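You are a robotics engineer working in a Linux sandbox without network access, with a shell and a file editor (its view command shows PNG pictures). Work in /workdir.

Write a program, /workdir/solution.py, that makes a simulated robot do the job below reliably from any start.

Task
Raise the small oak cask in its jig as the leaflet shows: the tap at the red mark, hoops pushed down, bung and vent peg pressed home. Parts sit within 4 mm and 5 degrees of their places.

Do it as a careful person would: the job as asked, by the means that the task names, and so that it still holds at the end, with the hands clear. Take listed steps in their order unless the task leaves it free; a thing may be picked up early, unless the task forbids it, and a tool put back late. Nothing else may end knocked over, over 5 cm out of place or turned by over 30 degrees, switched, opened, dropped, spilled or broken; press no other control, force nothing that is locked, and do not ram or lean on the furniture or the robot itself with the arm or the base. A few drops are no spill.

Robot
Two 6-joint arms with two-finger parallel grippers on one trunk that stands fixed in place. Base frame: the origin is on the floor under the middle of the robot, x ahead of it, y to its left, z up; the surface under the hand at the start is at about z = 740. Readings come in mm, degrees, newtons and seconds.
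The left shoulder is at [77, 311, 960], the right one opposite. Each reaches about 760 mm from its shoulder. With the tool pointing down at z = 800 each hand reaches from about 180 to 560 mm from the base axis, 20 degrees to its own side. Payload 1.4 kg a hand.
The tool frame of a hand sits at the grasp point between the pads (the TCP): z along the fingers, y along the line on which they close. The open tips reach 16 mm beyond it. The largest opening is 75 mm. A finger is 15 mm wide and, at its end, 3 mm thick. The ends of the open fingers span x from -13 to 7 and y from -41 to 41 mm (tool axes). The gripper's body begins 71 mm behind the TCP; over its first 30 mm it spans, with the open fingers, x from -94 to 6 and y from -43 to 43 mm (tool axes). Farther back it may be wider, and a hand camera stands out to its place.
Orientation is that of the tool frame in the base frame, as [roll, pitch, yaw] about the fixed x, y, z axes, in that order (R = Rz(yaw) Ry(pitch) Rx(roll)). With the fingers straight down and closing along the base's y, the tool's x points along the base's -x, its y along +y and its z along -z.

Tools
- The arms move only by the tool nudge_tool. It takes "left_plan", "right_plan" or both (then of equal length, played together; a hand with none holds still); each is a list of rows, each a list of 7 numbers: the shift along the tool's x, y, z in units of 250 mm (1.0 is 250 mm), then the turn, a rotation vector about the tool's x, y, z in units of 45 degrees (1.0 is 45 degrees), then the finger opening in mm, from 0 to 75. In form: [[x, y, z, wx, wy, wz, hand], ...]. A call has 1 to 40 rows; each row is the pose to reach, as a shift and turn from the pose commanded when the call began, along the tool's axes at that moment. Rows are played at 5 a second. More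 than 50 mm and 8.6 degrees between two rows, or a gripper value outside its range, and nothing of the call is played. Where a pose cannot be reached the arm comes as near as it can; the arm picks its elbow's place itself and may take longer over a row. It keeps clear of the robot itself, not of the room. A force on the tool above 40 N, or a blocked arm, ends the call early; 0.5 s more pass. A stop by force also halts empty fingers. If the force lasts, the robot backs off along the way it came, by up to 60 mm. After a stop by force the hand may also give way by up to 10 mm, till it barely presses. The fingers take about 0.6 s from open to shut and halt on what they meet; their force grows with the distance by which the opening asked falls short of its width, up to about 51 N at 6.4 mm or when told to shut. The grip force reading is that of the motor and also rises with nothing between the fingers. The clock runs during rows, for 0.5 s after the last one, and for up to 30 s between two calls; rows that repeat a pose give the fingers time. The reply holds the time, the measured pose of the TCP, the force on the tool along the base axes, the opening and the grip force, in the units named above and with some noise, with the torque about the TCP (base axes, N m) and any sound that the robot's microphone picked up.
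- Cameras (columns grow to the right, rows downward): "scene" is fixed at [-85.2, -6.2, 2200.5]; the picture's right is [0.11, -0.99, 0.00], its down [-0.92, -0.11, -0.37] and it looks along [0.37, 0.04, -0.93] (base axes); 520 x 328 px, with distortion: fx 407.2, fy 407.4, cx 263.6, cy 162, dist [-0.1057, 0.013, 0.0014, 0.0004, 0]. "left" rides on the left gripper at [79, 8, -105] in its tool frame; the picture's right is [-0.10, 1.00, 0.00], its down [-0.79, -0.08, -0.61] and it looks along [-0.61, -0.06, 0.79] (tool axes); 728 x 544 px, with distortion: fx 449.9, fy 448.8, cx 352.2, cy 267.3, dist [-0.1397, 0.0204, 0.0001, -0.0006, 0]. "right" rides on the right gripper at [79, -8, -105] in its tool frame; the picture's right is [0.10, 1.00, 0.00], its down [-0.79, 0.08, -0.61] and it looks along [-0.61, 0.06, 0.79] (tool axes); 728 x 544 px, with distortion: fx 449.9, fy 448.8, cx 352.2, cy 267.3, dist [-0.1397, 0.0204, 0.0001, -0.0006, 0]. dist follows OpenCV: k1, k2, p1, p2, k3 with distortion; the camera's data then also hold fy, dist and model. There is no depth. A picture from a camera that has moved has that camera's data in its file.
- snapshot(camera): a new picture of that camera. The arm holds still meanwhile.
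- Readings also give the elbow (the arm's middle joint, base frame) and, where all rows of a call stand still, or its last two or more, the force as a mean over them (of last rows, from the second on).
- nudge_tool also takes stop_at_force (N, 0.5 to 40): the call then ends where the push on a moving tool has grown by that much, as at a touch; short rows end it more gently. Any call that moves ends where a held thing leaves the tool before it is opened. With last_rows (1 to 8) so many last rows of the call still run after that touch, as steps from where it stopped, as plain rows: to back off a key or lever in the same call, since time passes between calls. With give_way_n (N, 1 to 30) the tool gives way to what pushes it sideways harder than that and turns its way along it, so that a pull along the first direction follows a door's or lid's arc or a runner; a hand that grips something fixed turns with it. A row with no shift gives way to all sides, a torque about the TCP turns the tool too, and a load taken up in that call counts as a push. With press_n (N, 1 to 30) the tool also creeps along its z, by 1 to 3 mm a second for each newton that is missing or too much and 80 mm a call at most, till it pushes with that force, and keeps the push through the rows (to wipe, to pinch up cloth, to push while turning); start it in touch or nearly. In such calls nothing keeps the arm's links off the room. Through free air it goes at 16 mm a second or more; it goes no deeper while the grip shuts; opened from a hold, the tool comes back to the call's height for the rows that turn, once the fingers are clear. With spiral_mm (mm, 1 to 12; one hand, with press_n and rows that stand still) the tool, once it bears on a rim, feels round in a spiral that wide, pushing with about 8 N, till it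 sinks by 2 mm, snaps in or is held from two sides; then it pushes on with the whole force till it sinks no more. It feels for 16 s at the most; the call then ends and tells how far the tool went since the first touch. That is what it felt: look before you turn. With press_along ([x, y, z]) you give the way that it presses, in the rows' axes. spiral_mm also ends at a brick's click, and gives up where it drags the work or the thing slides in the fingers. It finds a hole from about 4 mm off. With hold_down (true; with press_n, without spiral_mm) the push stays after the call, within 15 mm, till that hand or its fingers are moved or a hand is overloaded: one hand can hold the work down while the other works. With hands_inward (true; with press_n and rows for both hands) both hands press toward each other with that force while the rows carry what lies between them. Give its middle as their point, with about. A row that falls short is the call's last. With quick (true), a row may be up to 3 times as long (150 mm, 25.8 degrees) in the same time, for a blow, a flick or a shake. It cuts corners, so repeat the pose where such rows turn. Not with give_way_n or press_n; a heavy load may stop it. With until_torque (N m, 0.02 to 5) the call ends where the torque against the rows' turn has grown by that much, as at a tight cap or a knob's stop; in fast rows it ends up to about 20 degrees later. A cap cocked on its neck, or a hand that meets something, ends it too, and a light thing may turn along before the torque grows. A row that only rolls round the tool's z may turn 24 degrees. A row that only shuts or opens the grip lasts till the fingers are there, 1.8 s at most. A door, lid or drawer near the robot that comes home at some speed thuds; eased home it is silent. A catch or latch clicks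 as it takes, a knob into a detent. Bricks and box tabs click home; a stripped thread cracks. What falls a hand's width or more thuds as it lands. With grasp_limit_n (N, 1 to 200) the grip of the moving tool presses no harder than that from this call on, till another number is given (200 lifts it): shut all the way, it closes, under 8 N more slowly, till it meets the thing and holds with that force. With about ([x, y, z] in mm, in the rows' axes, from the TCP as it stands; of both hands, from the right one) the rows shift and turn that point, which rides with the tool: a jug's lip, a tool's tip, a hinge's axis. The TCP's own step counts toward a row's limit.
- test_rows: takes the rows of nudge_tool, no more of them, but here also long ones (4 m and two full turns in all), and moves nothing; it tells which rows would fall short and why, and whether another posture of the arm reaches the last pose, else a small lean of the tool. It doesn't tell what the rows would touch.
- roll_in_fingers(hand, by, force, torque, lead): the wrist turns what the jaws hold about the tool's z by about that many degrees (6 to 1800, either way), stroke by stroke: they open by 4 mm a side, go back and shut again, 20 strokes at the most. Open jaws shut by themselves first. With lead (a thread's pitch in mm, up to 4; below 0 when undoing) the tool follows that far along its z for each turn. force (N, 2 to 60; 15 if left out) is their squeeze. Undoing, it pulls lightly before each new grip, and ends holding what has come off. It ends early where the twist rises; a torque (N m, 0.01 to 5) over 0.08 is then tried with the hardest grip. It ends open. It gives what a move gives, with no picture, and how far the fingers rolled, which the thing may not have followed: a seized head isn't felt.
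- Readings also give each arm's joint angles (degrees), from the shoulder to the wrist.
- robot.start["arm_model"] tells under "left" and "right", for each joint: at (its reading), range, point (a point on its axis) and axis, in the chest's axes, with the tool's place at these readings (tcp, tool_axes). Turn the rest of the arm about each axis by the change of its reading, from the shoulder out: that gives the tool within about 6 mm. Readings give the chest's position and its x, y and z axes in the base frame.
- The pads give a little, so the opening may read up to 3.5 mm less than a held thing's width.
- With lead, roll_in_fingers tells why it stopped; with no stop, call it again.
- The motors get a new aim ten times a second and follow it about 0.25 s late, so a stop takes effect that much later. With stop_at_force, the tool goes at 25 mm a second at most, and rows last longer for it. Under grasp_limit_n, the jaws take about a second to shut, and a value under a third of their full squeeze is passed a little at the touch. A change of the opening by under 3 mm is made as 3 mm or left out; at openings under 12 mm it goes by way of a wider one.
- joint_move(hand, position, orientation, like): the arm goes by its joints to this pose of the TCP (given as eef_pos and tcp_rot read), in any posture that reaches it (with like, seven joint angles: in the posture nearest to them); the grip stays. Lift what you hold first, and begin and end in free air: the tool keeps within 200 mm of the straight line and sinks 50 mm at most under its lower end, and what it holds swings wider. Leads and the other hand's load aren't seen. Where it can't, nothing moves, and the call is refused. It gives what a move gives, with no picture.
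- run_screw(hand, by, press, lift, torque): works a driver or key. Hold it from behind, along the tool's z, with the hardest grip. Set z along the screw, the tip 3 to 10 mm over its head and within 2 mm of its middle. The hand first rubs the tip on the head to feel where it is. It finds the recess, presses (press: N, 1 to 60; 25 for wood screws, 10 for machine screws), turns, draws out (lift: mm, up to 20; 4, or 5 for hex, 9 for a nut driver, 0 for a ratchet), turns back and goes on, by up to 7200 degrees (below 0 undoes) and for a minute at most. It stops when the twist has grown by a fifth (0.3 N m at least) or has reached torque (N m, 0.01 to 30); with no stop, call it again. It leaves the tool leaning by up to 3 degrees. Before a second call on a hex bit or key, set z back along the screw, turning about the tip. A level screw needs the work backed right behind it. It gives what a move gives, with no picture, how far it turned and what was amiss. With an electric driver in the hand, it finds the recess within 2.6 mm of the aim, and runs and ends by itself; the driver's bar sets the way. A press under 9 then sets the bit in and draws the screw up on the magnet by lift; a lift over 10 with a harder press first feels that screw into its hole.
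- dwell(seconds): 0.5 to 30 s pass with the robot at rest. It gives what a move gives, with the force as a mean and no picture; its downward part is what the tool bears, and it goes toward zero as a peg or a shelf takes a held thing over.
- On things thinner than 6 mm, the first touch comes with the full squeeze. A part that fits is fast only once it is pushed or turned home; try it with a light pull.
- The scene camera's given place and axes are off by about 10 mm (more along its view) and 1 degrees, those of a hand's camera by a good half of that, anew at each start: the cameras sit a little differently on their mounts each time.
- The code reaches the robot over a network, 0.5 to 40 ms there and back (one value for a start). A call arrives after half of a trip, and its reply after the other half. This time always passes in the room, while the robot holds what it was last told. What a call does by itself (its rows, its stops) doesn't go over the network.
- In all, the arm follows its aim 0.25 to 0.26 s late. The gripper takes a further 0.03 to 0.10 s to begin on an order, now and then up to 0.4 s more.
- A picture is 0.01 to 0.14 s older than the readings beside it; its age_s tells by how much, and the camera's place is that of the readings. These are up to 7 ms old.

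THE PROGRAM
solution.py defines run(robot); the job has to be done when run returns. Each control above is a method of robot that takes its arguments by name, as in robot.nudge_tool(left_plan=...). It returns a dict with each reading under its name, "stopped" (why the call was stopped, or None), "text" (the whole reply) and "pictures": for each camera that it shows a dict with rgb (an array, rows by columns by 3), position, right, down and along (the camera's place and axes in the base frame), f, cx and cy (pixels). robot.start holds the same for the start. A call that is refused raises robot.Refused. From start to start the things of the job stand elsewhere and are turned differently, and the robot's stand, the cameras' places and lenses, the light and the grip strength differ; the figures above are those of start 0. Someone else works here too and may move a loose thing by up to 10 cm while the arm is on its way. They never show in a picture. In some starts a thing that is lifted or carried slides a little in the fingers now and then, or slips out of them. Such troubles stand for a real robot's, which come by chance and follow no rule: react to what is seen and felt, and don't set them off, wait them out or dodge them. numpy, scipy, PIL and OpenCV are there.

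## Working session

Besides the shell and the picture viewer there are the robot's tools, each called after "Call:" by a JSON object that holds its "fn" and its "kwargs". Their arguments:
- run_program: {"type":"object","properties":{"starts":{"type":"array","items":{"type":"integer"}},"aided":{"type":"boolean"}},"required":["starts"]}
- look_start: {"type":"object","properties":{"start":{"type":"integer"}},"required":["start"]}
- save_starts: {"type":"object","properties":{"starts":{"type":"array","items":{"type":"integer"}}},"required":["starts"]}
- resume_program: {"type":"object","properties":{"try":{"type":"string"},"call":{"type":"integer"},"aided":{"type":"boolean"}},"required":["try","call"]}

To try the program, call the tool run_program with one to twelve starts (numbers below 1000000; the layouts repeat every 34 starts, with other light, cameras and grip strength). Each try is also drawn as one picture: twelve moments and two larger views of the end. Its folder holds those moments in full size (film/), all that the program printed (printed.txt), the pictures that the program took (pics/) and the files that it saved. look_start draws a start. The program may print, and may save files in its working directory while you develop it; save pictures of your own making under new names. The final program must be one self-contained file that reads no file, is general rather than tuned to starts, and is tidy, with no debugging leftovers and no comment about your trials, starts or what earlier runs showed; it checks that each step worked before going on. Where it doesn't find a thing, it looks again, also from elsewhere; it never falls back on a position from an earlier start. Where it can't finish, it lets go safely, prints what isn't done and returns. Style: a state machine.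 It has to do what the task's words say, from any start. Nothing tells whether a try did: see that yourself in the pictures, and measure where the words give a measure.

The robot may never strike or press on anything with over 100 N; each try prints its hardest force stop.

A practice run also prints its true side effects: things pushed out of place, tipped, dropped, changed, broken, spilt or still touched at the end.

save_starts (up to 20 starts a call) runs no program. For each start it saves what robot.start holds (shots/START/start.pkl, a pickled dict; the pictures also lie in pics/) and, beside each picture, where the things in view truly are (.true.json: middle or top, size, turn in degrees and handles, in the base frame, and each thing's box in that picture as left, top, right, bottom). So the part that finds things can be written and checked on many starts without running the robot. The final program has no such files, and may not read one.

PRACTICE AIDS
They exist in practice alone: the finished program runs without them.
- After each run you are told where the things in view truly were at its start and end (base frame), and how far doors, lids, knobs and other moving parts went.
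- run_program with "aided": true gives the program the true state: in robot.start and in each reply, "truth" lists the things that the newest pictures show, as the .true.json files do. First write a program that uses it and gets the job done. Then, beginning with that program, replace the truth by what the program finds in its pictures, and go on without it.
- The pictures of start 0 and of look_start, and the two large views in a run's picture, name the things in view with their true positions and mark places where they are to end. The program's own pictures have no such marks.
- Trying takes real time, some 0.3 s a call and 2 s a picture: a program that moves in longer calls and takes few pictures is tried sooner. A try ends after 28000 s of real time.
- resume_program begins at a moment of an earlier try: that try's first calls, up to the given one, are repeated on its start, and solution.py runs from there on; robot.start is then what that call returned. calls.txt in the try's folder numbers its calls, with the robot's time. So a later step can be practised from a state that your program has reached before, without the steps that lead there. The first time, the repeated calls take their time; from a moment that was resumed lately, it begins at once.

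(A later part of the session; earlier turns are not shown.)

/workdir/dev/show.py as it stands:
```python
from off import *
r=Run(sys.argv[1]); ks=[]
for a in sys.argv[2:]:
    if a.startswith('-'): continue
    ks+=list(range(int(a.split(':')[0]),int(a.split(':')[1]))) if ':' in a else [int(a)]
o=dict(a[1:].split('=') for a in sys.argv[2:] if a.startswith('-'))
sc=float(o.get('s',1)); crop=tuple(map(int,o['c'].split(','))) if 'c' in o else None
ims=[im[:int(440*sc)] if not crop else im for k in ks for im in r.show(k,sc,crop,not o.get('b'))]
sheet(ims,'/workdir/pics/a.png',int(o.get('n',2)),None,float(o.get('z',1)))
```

```bash
cd /workdir/runs; for s in 0 5 2; do echo == $s; cut -c1-260 017_start$s/log.txt | grep -v '^    \|^  File'; done
```

```text
== 0
[61 143s 16s] CKPT surveyed
[61 143s 16s] jig [494.1  87.5 740.    0.    0.   -0.4]
[61 143s 16s] first rack [ 348.8 -108.8  739.4    0.6   -0.8  -73.7]
[61 143s 16s] first rack stave 0 [ 379.     8.4  745.8    1.3   -0.2 -163.7]
[61 143s 16s] first rack stave 1 [ 393.6  -41.5  746.1    1.3   -0.2 -163.7]
[61 143s 16s] first rack stave 2 [ 408.2  -91.4  746.3    1.3   -0.2 -163.7]
[61 143s 16s] first rack stave 3 [ 422.8 -141.3  746.6    1.3   -0.2 -163.7]
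[61 143s 16s] first rack stave 4 [ 437.4 -191.2  746.8    1.3   -0.2 -163.7]
[61 143s 16s] second rack [ 418.7  405.   740.3    0.7   -0.5 -110.6]
[61 143s 16s] second rack stave 0 [513.3 480.5 747.5  -1.   -0.2 159.4]
[61 143s 16s] second rack stave 1 [495.  431.9 747.2  -1.   -0.2 159.4]
[61 143s 16s] second rack stave 2 [476.7 383.2 747.   -1.   -0.2 159.4]
[61 143s 16s] second rack stave 3 [458.4 334.5 746.8  -1.   -0.2 159.4]
[61 143s 16s] second rack stave 4 [440.  285.9 746.5  -1.   -0.2 159.4]
[61 143s 16s] first iron hoop [606.  269.  740.1   0.1  -0.2   0. ]
[61 143s 16s] second iron hoop [630.6 474.8 740.3   0.2   0.1   0. ]
[61 143s 16s] copper hoop [ 706.9 -280.8  740.1   -0.1   -0.4    0. ]
[61 143s 16s] bottom [647.5  79.6 739.8  -0.2  -0.2  96.3]
[61 143s 16s] head [585.2 -75.4 739.8  -0.1  -0.5   0. ]
[61 143s 16s] tray [ 528.1 -416.2  740.5   -0.1   -0.   -31.5]
[61 143s 16s] bung [ 506.4 -402.8  747.5   -0.1   -0.   -31.5]
[61 143s 16s] peg [ 548.6 -428.7  747.5   -0.1   -0.   -31.5]
[64 151s 16s]  fit#47 observe ['064_left'] first iron hoop 0.94/0.88/88 [ 0.3  0.1  1.8  0.3 -0.3 -0.1]
[67 156s 16s]  fit#48 observe ['067_left'] first iron hoop 0.93/0.86/76 [ 0.1 -0.4  0.4  0.  -0.1 -0.1]
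[71 163s 16s]   picked first iron hoop left w 2.30 q [ -8.3  53.7  58.2  68.8  -5.  101.5]
[74 168s 16s]  fit#49 observe ['074_left'] jig 0.91/0.80/20 [ 0.2  1.3 -1.4 -0.2  0.1  0.1]
[74 168s 17s]  fit#50 observe ['074_left'] jig 0.85/0.84/12 first iron hoop 0.79/0.85/75 [-1.5 -4.5 -1.9  0.3 -0.1  0. ] [ 0.   0.1  0.1  0.1  0.  -0.1]
[77 177s 17s]   steer [-2.1  0.8 -1.9] sag [-0.02, -0.29, -0.41, -0.36, -0.24, -0.02]
[79 178s 17s]  fit#51 observe ['079_left'] jig 0.84/0.83/11 [-0.1  0.  -0.  -0.2 -0.2  0.2]
[79 178s 17s]  fit#52 observe ['079_left'] jig 0.84/0.85/11 first iron hoop 0.69/0.85/73 [-0.1  0.  -0.1  0.   0.1  0. ] [ 0. -0. -0. -0. -0.  0.]
[82 186s 17s]   steer [-0.2 -0.4 -1. ] sag [0.0, -0.3, -0.45, -0.38, -0.3, -0.08]
[83 189s 17s]   press [0, 0, -3] -> [-1.7 -0.  -1.2] [-0.   0.3  0.1] F [-0.3  0.2  0.5] w 2.60
[89 196s 17s]  fit#53 observe ['089_left'] jig 0.95/0.79/69 [ 0.3  0.1  0.1  0.2  0.3 -0.1]
[89 196s 17s]  fit#54 observe ['089_left'] jig 0.96/0.77/72 first iron hoop 0.71/0.88/74 [ 1.2 -0.   0.7 -0.1 -0.2  0. ] [-0. -0. -0. -0.  0.  0.]
[89 196s 17s]   offset first iron hoop [ 0.3 -0.1 -0.1] [ 0.  -0.   0.2]
[89 196s 17s] LAID first iron hoop True
[90 197s 17s] CKPT first iron hoop
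[93 205s 17s]  fit#55 observe ['093_left'] bottom 0.95/0.83/46 [ 1.4  1.6  3.6 -0.2 -0.1  0.5]
[97 212s 18s]  fit#56 observe ['097_left'] bottom 0.95/0.82/52 [-0.3  0.4  0.2 -0.  -0.1 -0. ]
[102 223s 18s]   picked bottom left w 15.10 q [-13.2  64.2  45.5  35.3  26.3  29.9]
[104 224s 18s]  fit#57 observe ['104_left'] bottom 0.96/0.75/49 [2.7 0.  1.6 0.3 0.1 0.3]
[107 230s 18s]  fit#58 observe ['107_left'] jig 0.98/0.78/63 first iron hoop 0.77/0.73/35 [-0.1  0.4 -2.7  0.   0.3 -0.2]
[107 230s 18s]  fit#59 observe ['107_left'] jig 0.98/0.78/63 first iron hoop 0.77/0.73/35 bottom 0.91/0.79/43 [ 0.3 -0.   0.1 -0.2 -0.2  0.1] [ 0. -0. -0. -0.  0. -0.]
[110 238s 18s]   steer [-0.4  0.5 -1.1] sag [0.03, -0.28, -0.2, -0.22, 0.28, -0.01]
[112 239s 18s]  fit#60 observe ['112_left'] jig 0.97/0.87/59 first iron hoop 0.80/0.69/23 [ 0.4  1.1  0.1  0.  -0.   0.2]
[112 239s 19s]  fit#61 observe ['112_left'] jig 0.97/0.87/59 first iron hoop 0.80/0.69/23 bottom 0.95/0.75/43 [-0.2  0.1 -0.1  0.1  0.1 -0.2] [-0.  0.  0.  0. -0.  0.]
[113 242s 19s]   steer [ 0.3  0.5 -0.2] sag [0.03, -0.28, -0.21, -0.23, 0.29, 0.01]
[114 245s 19s]   press [0, 0, -3] -> [ 0.6  0.9 -0.4] [-0.1 -0.2  0.1] F [-0.4  0.6  1.2] w 15.10
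[120 252s 19s]  fit#62 observe ['120_left'] jig 0.97/0.75/48 first iron hoop 0.79/0.86/50 [-0.3 -1.   0.2 -0.2 -0.1 -0.1]
[120 252s 19s]  fit#63 observe ['120_left'] jig 0.97/0.77/48 first iron hoop 0.78/0.86/54 bottom 0.95/0.82/54 [-0.2 -0.4 -0.1  0.1 -0.1 -0.2] [ 0. -0. -0. -0.  0. -0.]
[120 252s 19s]   offset bottom [-0.3 -0.2  0.2] [-0.1 -0.1 -0.2]
[120 252s 19s] LAID bottom True
[121 253s 19s] CKPT bottom
[121 253s 20s] MOVE first rack stave 0 None -> 0 left 0 lean 10.00
[124 261s 21s]  fit#64 observe ['124_left'] first rack 0.97/0.00/64 first rack stave 0 0.79/0.60/28 first rack stave 1 0.63/0.53/5 first rack stave 2 0.66/0.64/5 first rack stave 3 0.43/0.75/4 first rack stave 4 0.84/0.56/12 [ 0.6  3.2 -2.7 -0.3  0.1  0. ]
[124 261s 21s]  fit#65 observe ['124_left'] first rack 0.98/0.00/66 first rack stave 0 0.84/0.66/29 first rack stave 1 0.63/0.61/5 first rack stave 2 0.60/0.63/4 first rack stave 3 0.43/0.76/4 first rack stave 4 0.85/0.52/13 [ 0.4 -0.7 -0.1 -0.5  0.7 -0.2] [-0
[127 266s 22s]  fit#66 observe ['127_left'] first rack 0.97/0.00/62 first rack stave 0 0.91/0.50/62 first rack stave 1 0.88/0.61/19 first rack stave 2 0.83/0.68/16 first rack stave 3 0.80/0.70/12 first rack stave 4 0.69/0.00/5 [-0.6 -0.8 -0.5 -0.1  0.1 -0.1]
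[127 266s 22s]  fit#67 observe ['127_left'] first rack 0.98/0.00/62 first rack stave 0 0.95/0.54/61 first rack stave 1 0.89/0.59/19 first rack stave 2 0.84/0.68/16 first rack stave 3 0.80/0.69/12 first rack stave 4 0.73/0.00/6 [ 0.1 -0.2 -0.1 -0.7  0.2  0.3] [
[130 274s 22s] REPLY nudge_tool stopped in row 1 (left hand): the force on the tool passed its limit at 40 N (the readings are from after the stop); the commanded pose is now the measured one ["left joints allow a turn about the tool's z of: [100.0, -140.0]", 
Traceback (most recent call last):
<run_path>.Trouble: the left arm was stopped: stopped in row 1 (left hand): the force on the tool passed its limit at 40 N (the readings are from after the stop); the commanded pose is now the measured one
== 5
[61 140s 15s] CKPT surveyed
[61 140s 15s] jig [477.2  84.2 740.    0.    0.   -0.4]
[61 140s 15s] first rack [ 365.8 -198.1  739.7    0.7   -1.2 -104.6]
[61 140s 15s] first rack stave 0 [ 451.9 -113.1  746.8   -1.8    0.4  165.4]
[61 140s 15s] first rack stave 1 [ 438.8 -163.4  746.9   -1.8    0.4  165.4]
[61 140s 15s] first rack stave 2 [ 425.6 -213.7  747.    -1.8    0.4  165.4]
[61 140s 15s] first rack stave 3 [ 412.5 -264.   747.1   -1.8    0.4  165.4]
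[61 140s 15s] first rack stave 4 [ 399.4 -314.4  747.3   -1.8    0.4  165.4]
[61 140s 15s] second rack [ 404.   405.1  740.1    0.8   -0.4 -115.5]
[61 140s 15s] second rack stave 0 [504.7 472.2 747.5  -1.   -0.3 154.5]
[61 140s 15s] second rack stave 1 [482.3 425.3 747.2  -1.   -0.3 154.5]
[61 140s 15s] second rack stave 2 [459.9 378.4 746.8  -1.   -0.3 154.5]
[61 140s 15s] second rack stave 3 [437.5 331.5 746.5  -1.   -0.3 154.5]
[61 140s 15s] second rack stave 4 [415.1 284.5 746.1  -1.   -0.3 154.5]
[61 140s 15s] first iron hoop [624.3 270.9 740.1   0.2  -0.2   0. ]
[61 140s 15s] second iron hoop [637.1 487.8 740.3   0.1  -0.    0. ]
[61 140s 15s] copper hoop [ 636.3 -272.7  740.    -0.3   -0.3    0. ]
[61 140s 15s] bottom [645.5 104.1 739.7  -0.1  -0.4  88. ]
[61 140s 15s] head [555.5 -69.9 739.7  -0.2  -0.4   0. ]
[61 140s 15s] tray [ 387.6 -410.8  740.4    0.1    0.1  -35.8]
[61 140s 15s] bung [ 367.  -395.9  747.5    0.1    0.1  -35.8]
[61 140s 15s] peg [ 407.1 -424.9  747.3    0.1    0.1  -35.8]
[64 148s 16s]  fit#47 observe ['064_left'] first iron hoop 0.94/0.88/88 [-1.6 -0.4  2.2  0.2 -0.2 -0.2]
[67 152s 16s]  fit#48 observe ['067_left'] first iron hoop 0.93/0.87/79 [-0.5  0.6  0.   0.   0.   0.1]
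[71 160s 16s]   picked first iron hoop left w 2.30 q [ -7.8  57.6  49.2  70.   -6.3 101.9]
[74 165s 16s]  fit#49 observe ['074_left'] jig 0.92/0.83/26 [ 1.2 -0.4 -1.5 -0.1 -0.3  0.1]
[74 165s 16s]  fit#50 observe ['074_left'] jig 0.91/0.88/29 first iron hoop 0.88/0.86/71 [-1.6 -5.5 -0.5  0.   0.3  0. ] [ 0.2  0.   0.1  0.   0.2 -0. ]
[77 174s 17s]   steer [-1.4  0.3 -0.8] sag [-0.08, -0.51, -0.14, -0.42, -0.26, -0.09]
[79 175s 17s]  fit#51 observe ['079_left'] jig 0.84/0.86/11 [-0.3 -0.1  0.3 -0.1 -0.2  0. ]
[79 175s 17s]  fit#52 observe ['079_left'] jig 0.84/0.86/11 first iron hoop 0.75/0.86/73 [-0.  0.  0.  0.  0.  0.] [-0.  0.  0.  0.  0. -0.]
[82 183s 17s]   steer [-1.4  0.3 -0.4] sag [-0.06, -0.44, -0.22, -0.49, -0.29, -0.05]
[83 186s 17s]   press [0, 0, -3] -> [-2.3 -1.5 -1.9] [-0.1  0.7 -0.2] F [ 0.5 -0.5  0.2] w 2.30
[89 193s 17s]  fit#53 observe ['089_left'] jig 0.96/0.81/76 [ 0.3 -0.5  0.   0.1  0.3  0.1]
[89 193s 17s]  fit#54 observe ['089_left'] jig 0.96/0.80/76 first iron hoop 0.79/0.88/75 [ 1.1  0.6  0.2  0.  -0.5  0. ] [ 0.   0.  -0.   0.   0.1  0. ]
[89 193s 17s]   offset first iron hoop [-0.1 -0.6 -0.4] [-0.  -0.1 -0.2]
[89 193s 17s] LAID first iron hoop True
[90 194s 17s] CKPT first iron hoop
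[93 202s 17s]  fit#55 observe ['093_left'] bottom 0.95/0.85/49 [-0.7  0.8  3.9 -0.1  0.   0.1]
[97 209s 18s]  fit#56 observe ['097_left'] bottom 0.95/0.83/54 [-1.1  0.6 -0.2 -0.   0.  -0.2]
[102 220s 18s]   picked bottom left w 15.10 q [-10.2  66.4  38.4  40.8  32.2  41.1]
[104 221s 18s]  fit#57 observe ['104_left'] bottom 0.95/0.77/49 [ 0.7 -0.2  0.3  0.  -0.2  0.2]
[107 226s 18s]  fit#58 observe ['107_left'] jig 0.97/0.72/65 first iron hoop 0.82/0.70/35 [ 1.1  1.2 -3.  -0.   0.1  0.1]
[107 226s 18s]  fit#59 observe ['107_left'] jig 0.97/0.71/65 first iron hoop 0.82/0.71/35 bottom 0.94/0.79/40 [ 1.3  0.1 -2.  -0.1 -3.7 -0.4] [-0. -0.  0. -0.  0.  0.]
[109 233s 18s]   steer [ 0.8 -0.4 -1.4] sag [0.01, -0.44, -0.17, -0.04, 0.35, 0.19]
[111 234s 18s]  fit#60 observe ['111_left'] jig 0.97/0.82/64 first iron hoop 0.81/0.74/23 [-0.5 -1.2 -0.1  0.   0.  -0.2]
[111 234s 18s]  fit#61 observe ['111_left'] jig 0.97/0.82/64 first iron hoop 0.78/0.75/23 bottom 0.96/0.82/47 [ 0.1  0.  -0.   0.1 -0.  -0.1] [ 0.  0. -0.  0.  0. -0.]
[114 242s 18s]   steer [-0.2  0.4 -0.2] sag [-0.01, -0.41, -0.2, -0.03, 0.39, 0.16]
[115 245s 18s]   press [0, 0, -3] -> [ 0.1  1.1 -0.7] [ 0.1 -0.1 -0. ] F [0.2 1.1 2.2] w 15.10
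[121 251s 19s]  fit#62 observe ['121_left'] jig 0.96/0.74/48 first iron hoop 0.86/0.85/45 [ 0.4  0.9  0.  -0.1 -0.1  0.2]
[121 251s 19s]  fit#63 observe ['121_left'] jig 0.96/0.73/47 first iron hoop 0.87/0.85/42 bottom 0.95/0.85/44 [-0.  -0.8 -0.1 -0.2  0.1  0.5] [ 0.  0.  0. -0.  0. -0.]
[121 251s 19s]   offset bottom [-0.  -0.1  0. ] [-0.2  0.   0.5]
[121 251s 19s] LAID bottom True
[122 253s 19s] CKPT bottom
[122 253s 20s] MOVE first rack stave 0 None -> 0 left 0 lean 30.00
[125 260s 21s]  fit#64 observe ['125_left'] first rack 0.97/0.53/58 first rack stave 0 0.74/0.61/7 first rack stave 1 0.66/0.66/5 first rack stave 2 0.45/0.72/4 first rack stave 3 0.86/0.69/13 first rack stave 4 0.84/0.60/11 [ 0.3  3.  -3.3  0.2 -0.3  0.1]
[125 260s 21s]  fit#65 observe ['125_left'] first rack 0.98/0.53/60 first rack stave 0 0.80/0.63/9 first rack stave 1 0.85/0.67/13 first rack stave 2 0.76/0.71/12 first rack stave 3 0.83/0.68/10 first rack stave 4 0.84/0.59/11 [ 0.5 -0.7 -0.1  0.   0.4 -0.3] [
Traceback (most recent call last):
<run_path>.Moved: the first rack stave 0 is not where it was
== 2
[61 149s 16s] CKPT surveyed
[61 149s 16s] jig [532.9  71.9 740.    0.    0.   -1.5]
[61 149s 16s] first rack [ 429.6 -195.5  740.     0.8   -0.9  -88.1]
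[61 149s 16s] first rack stave 0 [ 488.1  -89.5  747.1    1.7   -0.  -178.1]
[61 149s 16s] first rack stave 1 [ 489.8 -141.5  747.2    1.7   -0.  -178.1]
[61 149s 16s] first rack stave 2 [ 491.5 -193.4  747.2    1.7   -0.  -178.1]
[61 149s 16s] first rack stave 3 [ 493.2 -245.4  747.2    1.7   -0.  -178.1]
[61 149s 16s] first rack stave 4 [ 494.8 -297.4  747.3    1.7   -0.  -178.1]
[61 149s 16s] second rack [416.6 307.3 740.1   0.9  -0.3 -83.7]
[61 149s 16s] second rack stave 0 [ 466.7  417.5  747.7    1.2    0.7 -173.7]
[61 149s 16s] second rack stave 1 [ 472.4  365.8  747.3    1.2    0.7 -173.7]
[61 149s 16s] second rack stave 2 [ 478.2  314.1  746.9    1.2    0.7 -173.7]
[61 149s 16s] second rack stave 3 [ 483.9  262.4  746.6    1.2    0.7 -173.7]
[61 149s 16s] second rack stave 4 [ 489.6  210.7  746.2    1.2    0.7 -173.7]
[61 149s 16s] first iron hoop [603.4 258.9 740.1   0.1  -0.2   0. ]
[61 149s 16s] second iron hoop [592.5 514.2 740.2   0.1   0.1   0. ]
[61 149s 16s] copper hoop [ 591.8 -288.3  739.8   -0.3   -0.4    0. ]
[61 149s 16s] bottom [701.6  88.6 739.6  -0.2  -0.2  90. ]
[61 149s 16s] head [640.1 -93.6 739.8  -0.1  -0.4   0. ]
[61 149s 16s] tray [ 445.6 -425.1  740.4    0.    -0.   -24.3]
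[61 149s 16s] bung [ 422.4 -414.6  747.3    0.    -0.   -24.3]
[61 149s 16s] peg [ 467.5 -434.9  747.4    0.    -0.   -24.3]
[64 159s 16s]  fit#47 observe ['064_left'] first iron hoop 0.94/0.87/80 [-0.1 -0.1  1.2 -0.  -0.1 -0. ]
[67 163s 16s]  fit#48 observe ['067_left'] first iron hoop 0.93/0.87/80 [-0.   0.7  0.   0.1 -0.   0.2]
[71 171s 16s]   picked first iron hoop left w 2.50 q [ -9.5  54.1  57.9  68.6  -9.4 100.7]
[74 176s 17s]  fit#49 observe ['074_left'] jig 0.86/0.82/25 [-0.6 -0.1 -1.8  0.2 -0.2 -0. ]
[74 176s 17s]  fit#50 observe ['074_left'] jig 0.91/0.84/23 first iron hoop 0.85/0.85/77 [-2.3 -6.2  0.8  0.  -0.2  0. ] [ 0.1  0.  -0.  -0.   0.   0. ]
[77 184s 17s]   steer [-0.7 -0.8 -2.9] sag [-0.03, -0.48, -0.25, -0.28, -0.2, 0.0]
[79 185s 17s]  fit#51 observe ['079_left'] jig 0.90/0.81/23 [ 1.  -0.2 -0.3 -0.5  0.8  0.2]
[79 185s 17s]  fit#52 observe ['079_left'] jig 0.90/0.81/21 first iron hoop 0.68/0.85/77 [ 0.1  0.1 -0.2 -0.3  0.2  0. ] [ 0.2  0.  -0.1 -0.2  0.3  0. ]
[82 194s 17s]   steer [-1.  -0.6 -2.3] sag [-0.09, -0.48, -0.3, -0.35, -0.25, 0.01]
[83 197s 17s]   press [0, 0, -3] -> [-3.  -2.5  5.4] [-0.4  0.5 -0.3] F [ 0.7 -0.7  6.3] w 2.50
[89 204s 17s]  fit#53 observe ['089_left'] jig 0.96/0.84/45 [-0.9 -0.5  0.6  0.5 -0.8 -0.3]
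[89 204s 17s]  fit#54 observe ['089_left'] jig 0.97/0.81/57 first iron hoop 0.41/0.51/76 [ 0.6  3.8 -0.3 -0.2  5.1  0. ] [-0. -0.  0.  0. -0. -0.]
[89 204s 17s]   offset first iron hoop [-2.8  0.8  7.1] [-0.6  5.5 -0.4]
[89 204s 17s] LAID first iron hoop False
[90 205s 17s] CKPT first iron hoop
Traceback (most recent call last):
AttributeError: 'NoneType' object has no attribute 'arm'
```

```bash
cd /workdir/dev; tail -8 ../runs/017_start0/calls.txt | cut -c1-400; grep REPLY ../runs/017_start0/log.txt | cut -c1-1500; python show.py 017_start0 65 67 -n=2
```

```text
123 261.6 s dwell
124 261.6 s snapshot
125 265.3 s nudge_tool
126 266.3 s dwell
127 266.4 s snapshot
128 270.9 s nudge_tool
129 273.4 s nudge_tool
130 274.3 s nudge_tool
[130 274s 22s] REPLY nudge_tool stopped in row 1 (left hand): the force on the tool passed its limit at 40 N (the readings are from after the stop); the commanded pose is now the measured one ["left joints allow a turn about the tool's z of: [100.0, -140.0]", 'stops so far: 1, the hardest at 40 N', 'stopped in row 1 (left hand): the force on the tool passed its limit at 40 N (the readings are from after the stop); the commanded pose is now the measured one']
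```

View /workdir/pics/a.png

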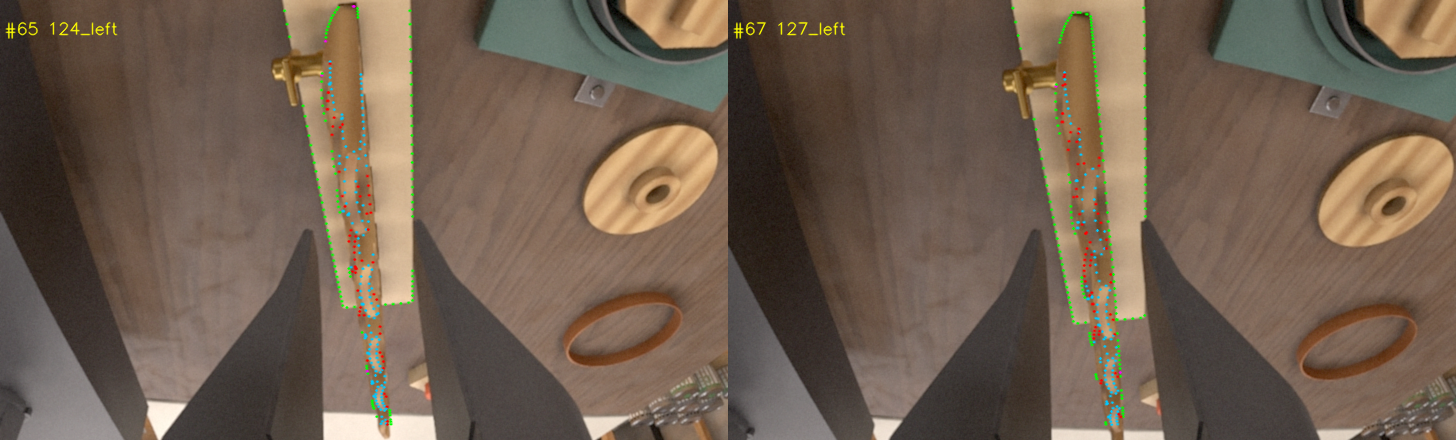

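View /workdir/runs/017_start0/film.png

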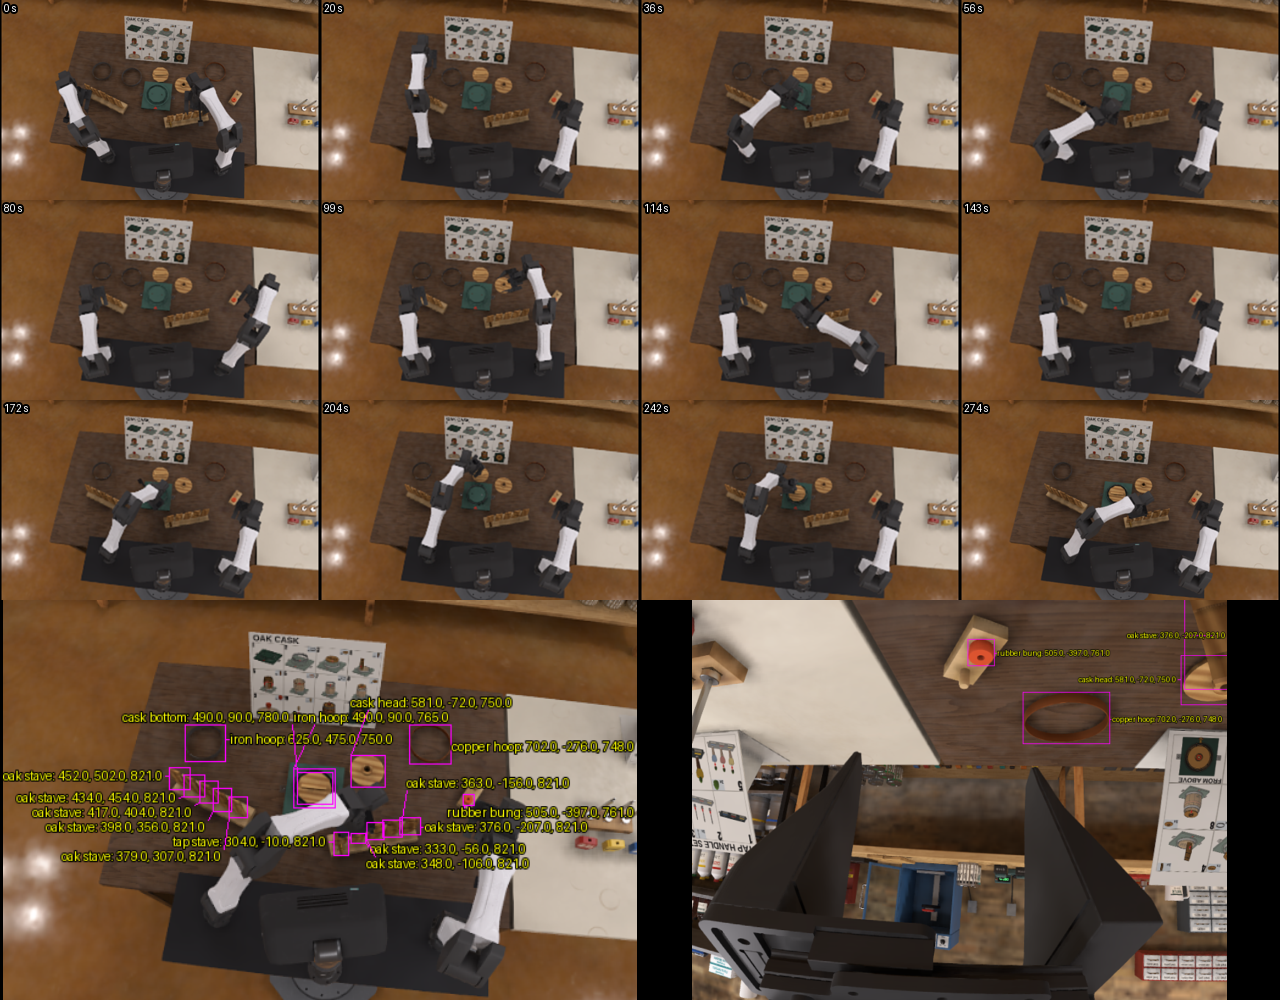

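```bash
cd /workdir/dev; grep -n "set_opening\|grasp_limit" src_v1/*.py exp4.py exp3.py | head -20; ls ../runs/017_start0 ../runs/017_start0/film; head -c 1500 ../runs/017_start0/calls.txt | head -5; grep -n "picked\|pick" ../runs/012_start1/printed.txt | head
```

```text
src_v1/50_arm.py:246:    def set_opening(self, opening, **options):
src_v1/80_handle.py:79:    arm.set_opening(0)
exp4.py:24:    arm.take(None); arm.set_opening(m.pinch.width+RELEASE); arm.slide(raised(arm.tool(),34),5); s.stand=jig
exp4.py:41:        arm.take(None); arm.set_opening(26); arm.slide(raised(arm.tool(),35),5)
exp3.py:17:    arm.take(None); arm.set_opening(26); arm.slide(raised(arm.tool(),35),5)
../runs/017_start0:
calls.txt
ckpt_0061.pkl
ckpt_0090.pkl
ckpt_0121.pkl
film
film.png
fits.pkl
log.txt
pics
printed.txt
solution.py

../runs/017_start0/film:
00_0s.png
01_20s.png
02_36s.png
03_56s.png
04_80s.png
05_99s.png
06_114s.png
07_143s.png
08_172s.png
09_204s.png
10_242s.png
11_274s.png
1 5.8 s nudge_tool
2 9.8 s nudge_tool
3 13.8 s nudge_tool
4 14.8 s dwell
5 14.9 s snapshot
22:[136 235s 216s] picked 7.60
57:[183 315s 328s] picked 7.60
92:[229 376s 430s] picked 7.60
127:[271 442s 545s] picked 7.60
162:[319 518s 679s] picked 10.30
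```

```bash
cd /workdir; cat > solution.py <<'E'
def run(robot):
    f=open('log.txt','w')
    def show(r): print(r['clock'],r['left_eef_pos'],r['left_tcp_rot'],r['left_wrist_force'],r['left_moment'],r['left_width'],r['left_grasp_force'],r.get('stopped'),file=f,flush=True)
    show(robot.start)
    print(robot.start.get('text'),file=f)
    robot.snapshot(camera='left')
    for w in (24,20,16,12,8,4,0):
        show(robot.nudge_tool(left_plan=[[0,0,0,0,0,0,w]]*2))
        robot.snapshot(camera='left')
E
```

```text
(no output)
```

Call:
{"fn": "resume_program", "kwargs": {"try": "017_start0", "call": 129}}

```text
start 0: the program ran to its end; ended at 282 s after 15 calls; force stops 0; side effects: stave is still touched; picture: runs/018_start0/film.png
truly, at the start (base frame, mm): tap stave middle [304.0, -11.0, 821.0], turned -73.0 degrees; oak stave middle [332.0, -57.0, 821.0], turned -73.0 degrees; oak stave middle [347.0, -106.0, 821.0], turned -73.0 degrees; oak stave middle [361.0, -156.0, 821.0], turned -73.0 degrees; oak stave middle [376.0, -206.0, 821.0], turned -73.0 degrees; oak stave middle [452.0, 502.0, 821.0], turned -110.0 degrees; oak stave middle [434.0, 454.0, 821.0], turned -110.0 degrees; oak stave middle [417.0, 404.0, 821.0], turned -110.0 degrees; oak stave middle [398.0, 356.0, 821.0], turned -110.0 degrees; oak stave middle [379.0, 307.0, 821.0], turned -110.0 degrees; iron hoop middle [601.0, 271.0, 750.0], turned -75.0 degrees; iron hoop middle [625.0, 475.0, 750.0], turned -108.0 degrees; copper hoop middle [702.0, -276.0, 748.0], turned -114.0 degrees; cask bottom middle [641.0, 84.0, 751.0], turned -83.0 degrees; cask head middle [581.0, -72.0, 750.0], turned -94.0 degrees; rubber bung middle [505.0, -397.0, 761.0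], turned -121.0 degrees
truly, at the end (base frame, mm): tap stave middle [304.0, -11.0, 821.0], turned -73.0 degrees; oak stave middle [332.0, -57.0, 821.0], turned -73.0 degrees; oak stave middle [347.0, -106.0, 821.0], turned -73.0 degrees; oak stave middle [361.0, -156.0, 821.0], turned -73.0 degrees; oak stave middle [376.0, -206.0, 821.0], turned -73.0 degrees; oak stave middle [452.0, 502.0, 821.0], turned -110.0 degrees; oak stave middle [434.0, 454.0, 821.0], turned -110.0 degrees; oak stave middle [417.0, 404.0, 821.0], turned -110.0 degrees; oak stave middle [398.0, 356.0, 821.0], turned -110.0 degrees; oak stave middle [379.0, 307.0, 821.0], turned -110.0 degrees; iron hoop middle [490.0, 90.0, 765.0], turned -101.0 degrees; iron hoop middle [625.0, 475.0, 750.0], turned -108.0 degrees; copper hoop middle [702.0, -276.0, 748.0], turned -114.0 degrees; cask bottom middle [490.0, 90.0, 780.0], turned -90.0 degrees; cask head middle [581.0, -72.0, 750.0], turned -94.0 degrees; rubber bung middle [505.0, -397.0, 761.0], turned -121.0 degrees
```

```bash
cd /workdir/runs; ls -d 018*; cat 018*/log.txt; ls 018*/pics
```

```text
018_start0
273.4 [320.3, -8.0, 895.0] [178.4, 8.9, 106.7] [-0.9, 1.1, -0.6] [0.03, -0.01, 0.05] 30.2 0.0 None
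clock: 273.4
left_eef_pos: [320.3, -8.0, 895.0]
left_tcp_rot: [178.4, 8.9, 106.7]
left_wrist_force: [-0.9, 1.1, -0.6]
left_moment: [0.03, -0.01, 0.05]
left_width: 30.2
left_grasp_force: 0.0
left_joint angles: [51.4, 31.6, 0.0, 82.5, 57.0, 88.1, -21.7]
left_elbow: [159.1, 176.2, 1185.0]
right_eef_pos: [319.5, -383.6, 997.7]
right_tcp_rot: [180.0, 38.2, 162.1]
right_wrist_force: [-0.5, 0.0, 0.1]
right_moment: [0.0, 0.05, -0.03]
right_width: 74.9
right_grasp_force: 0.1
right_joint angles: [-17.9, -25.3, 0.0, 125.6, 41.5, 90.0, 0.0]
right_elbow: [-28.0, -270.9, 1198.9]
left joints allow a turn about the tool's z of: [100.0, -140.0]
chest position: [-0.0, -0.1, 959.9]
chest axes: [[1.0, 0.0, 0.0], [0.0, 1.0, 0.0], [0.0, 0.0, 1.0]]
274.4 [320.0, -8.4, 895.1] [178.4, 8.9, 106.7] [-0.3, 0.6, -0.5] [0.02, 0.01, 0.02] 24.2 0.1 None
275.6 [320.3, -8.2, 895.2] [178.4, 8.9, 106.7] [-0.1, 0.7, -0.7] [0.03, 0.01, 0.01] 20.0 0.0 None
276.8 [320.1, -8.3, 895.2] [178.4, 8.9, 106.7] [0.0, 1.0, -1.1] [0.01, 0.01, -0.02] 16.1 0.0 None
277.9 [320.0, -8.1, 895.3] [178.4, 8.9, 106.7] [0.6, 1.3, 0.3] [0.02, -0.02, -0.01] 12.2 0.1 None
279.8 [320.1, -8.4, 896.5] [178.4, 8.9, 106.7] [-1.2, 1.0, 0.0] [0.0, -0.04, -0.01] 8.6 3.9 None
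281.0 [320.3, -8.5, 896.6] [178.4, 9.0, 106.7] [0.3, -1.3, 0.1] [0.02, -0.04, 0.0] 8.1 35.6 None
282.0 [320.3, -8.5, 896.5] [178.4, 9.0, 106.7] [0.5, -0.3, -0.1] [-0.01, -0.05, 0.01] 8.1 35.6 None
161_left.json
161_left.png
164_left.json
164_left.png
166_left.json
166_left.png
168_left.json
168_left.png
170_left.json
170_left.png
172_left.json
172_left.png
174_left.json
174_left.png
176_left.json
176_left.png
```

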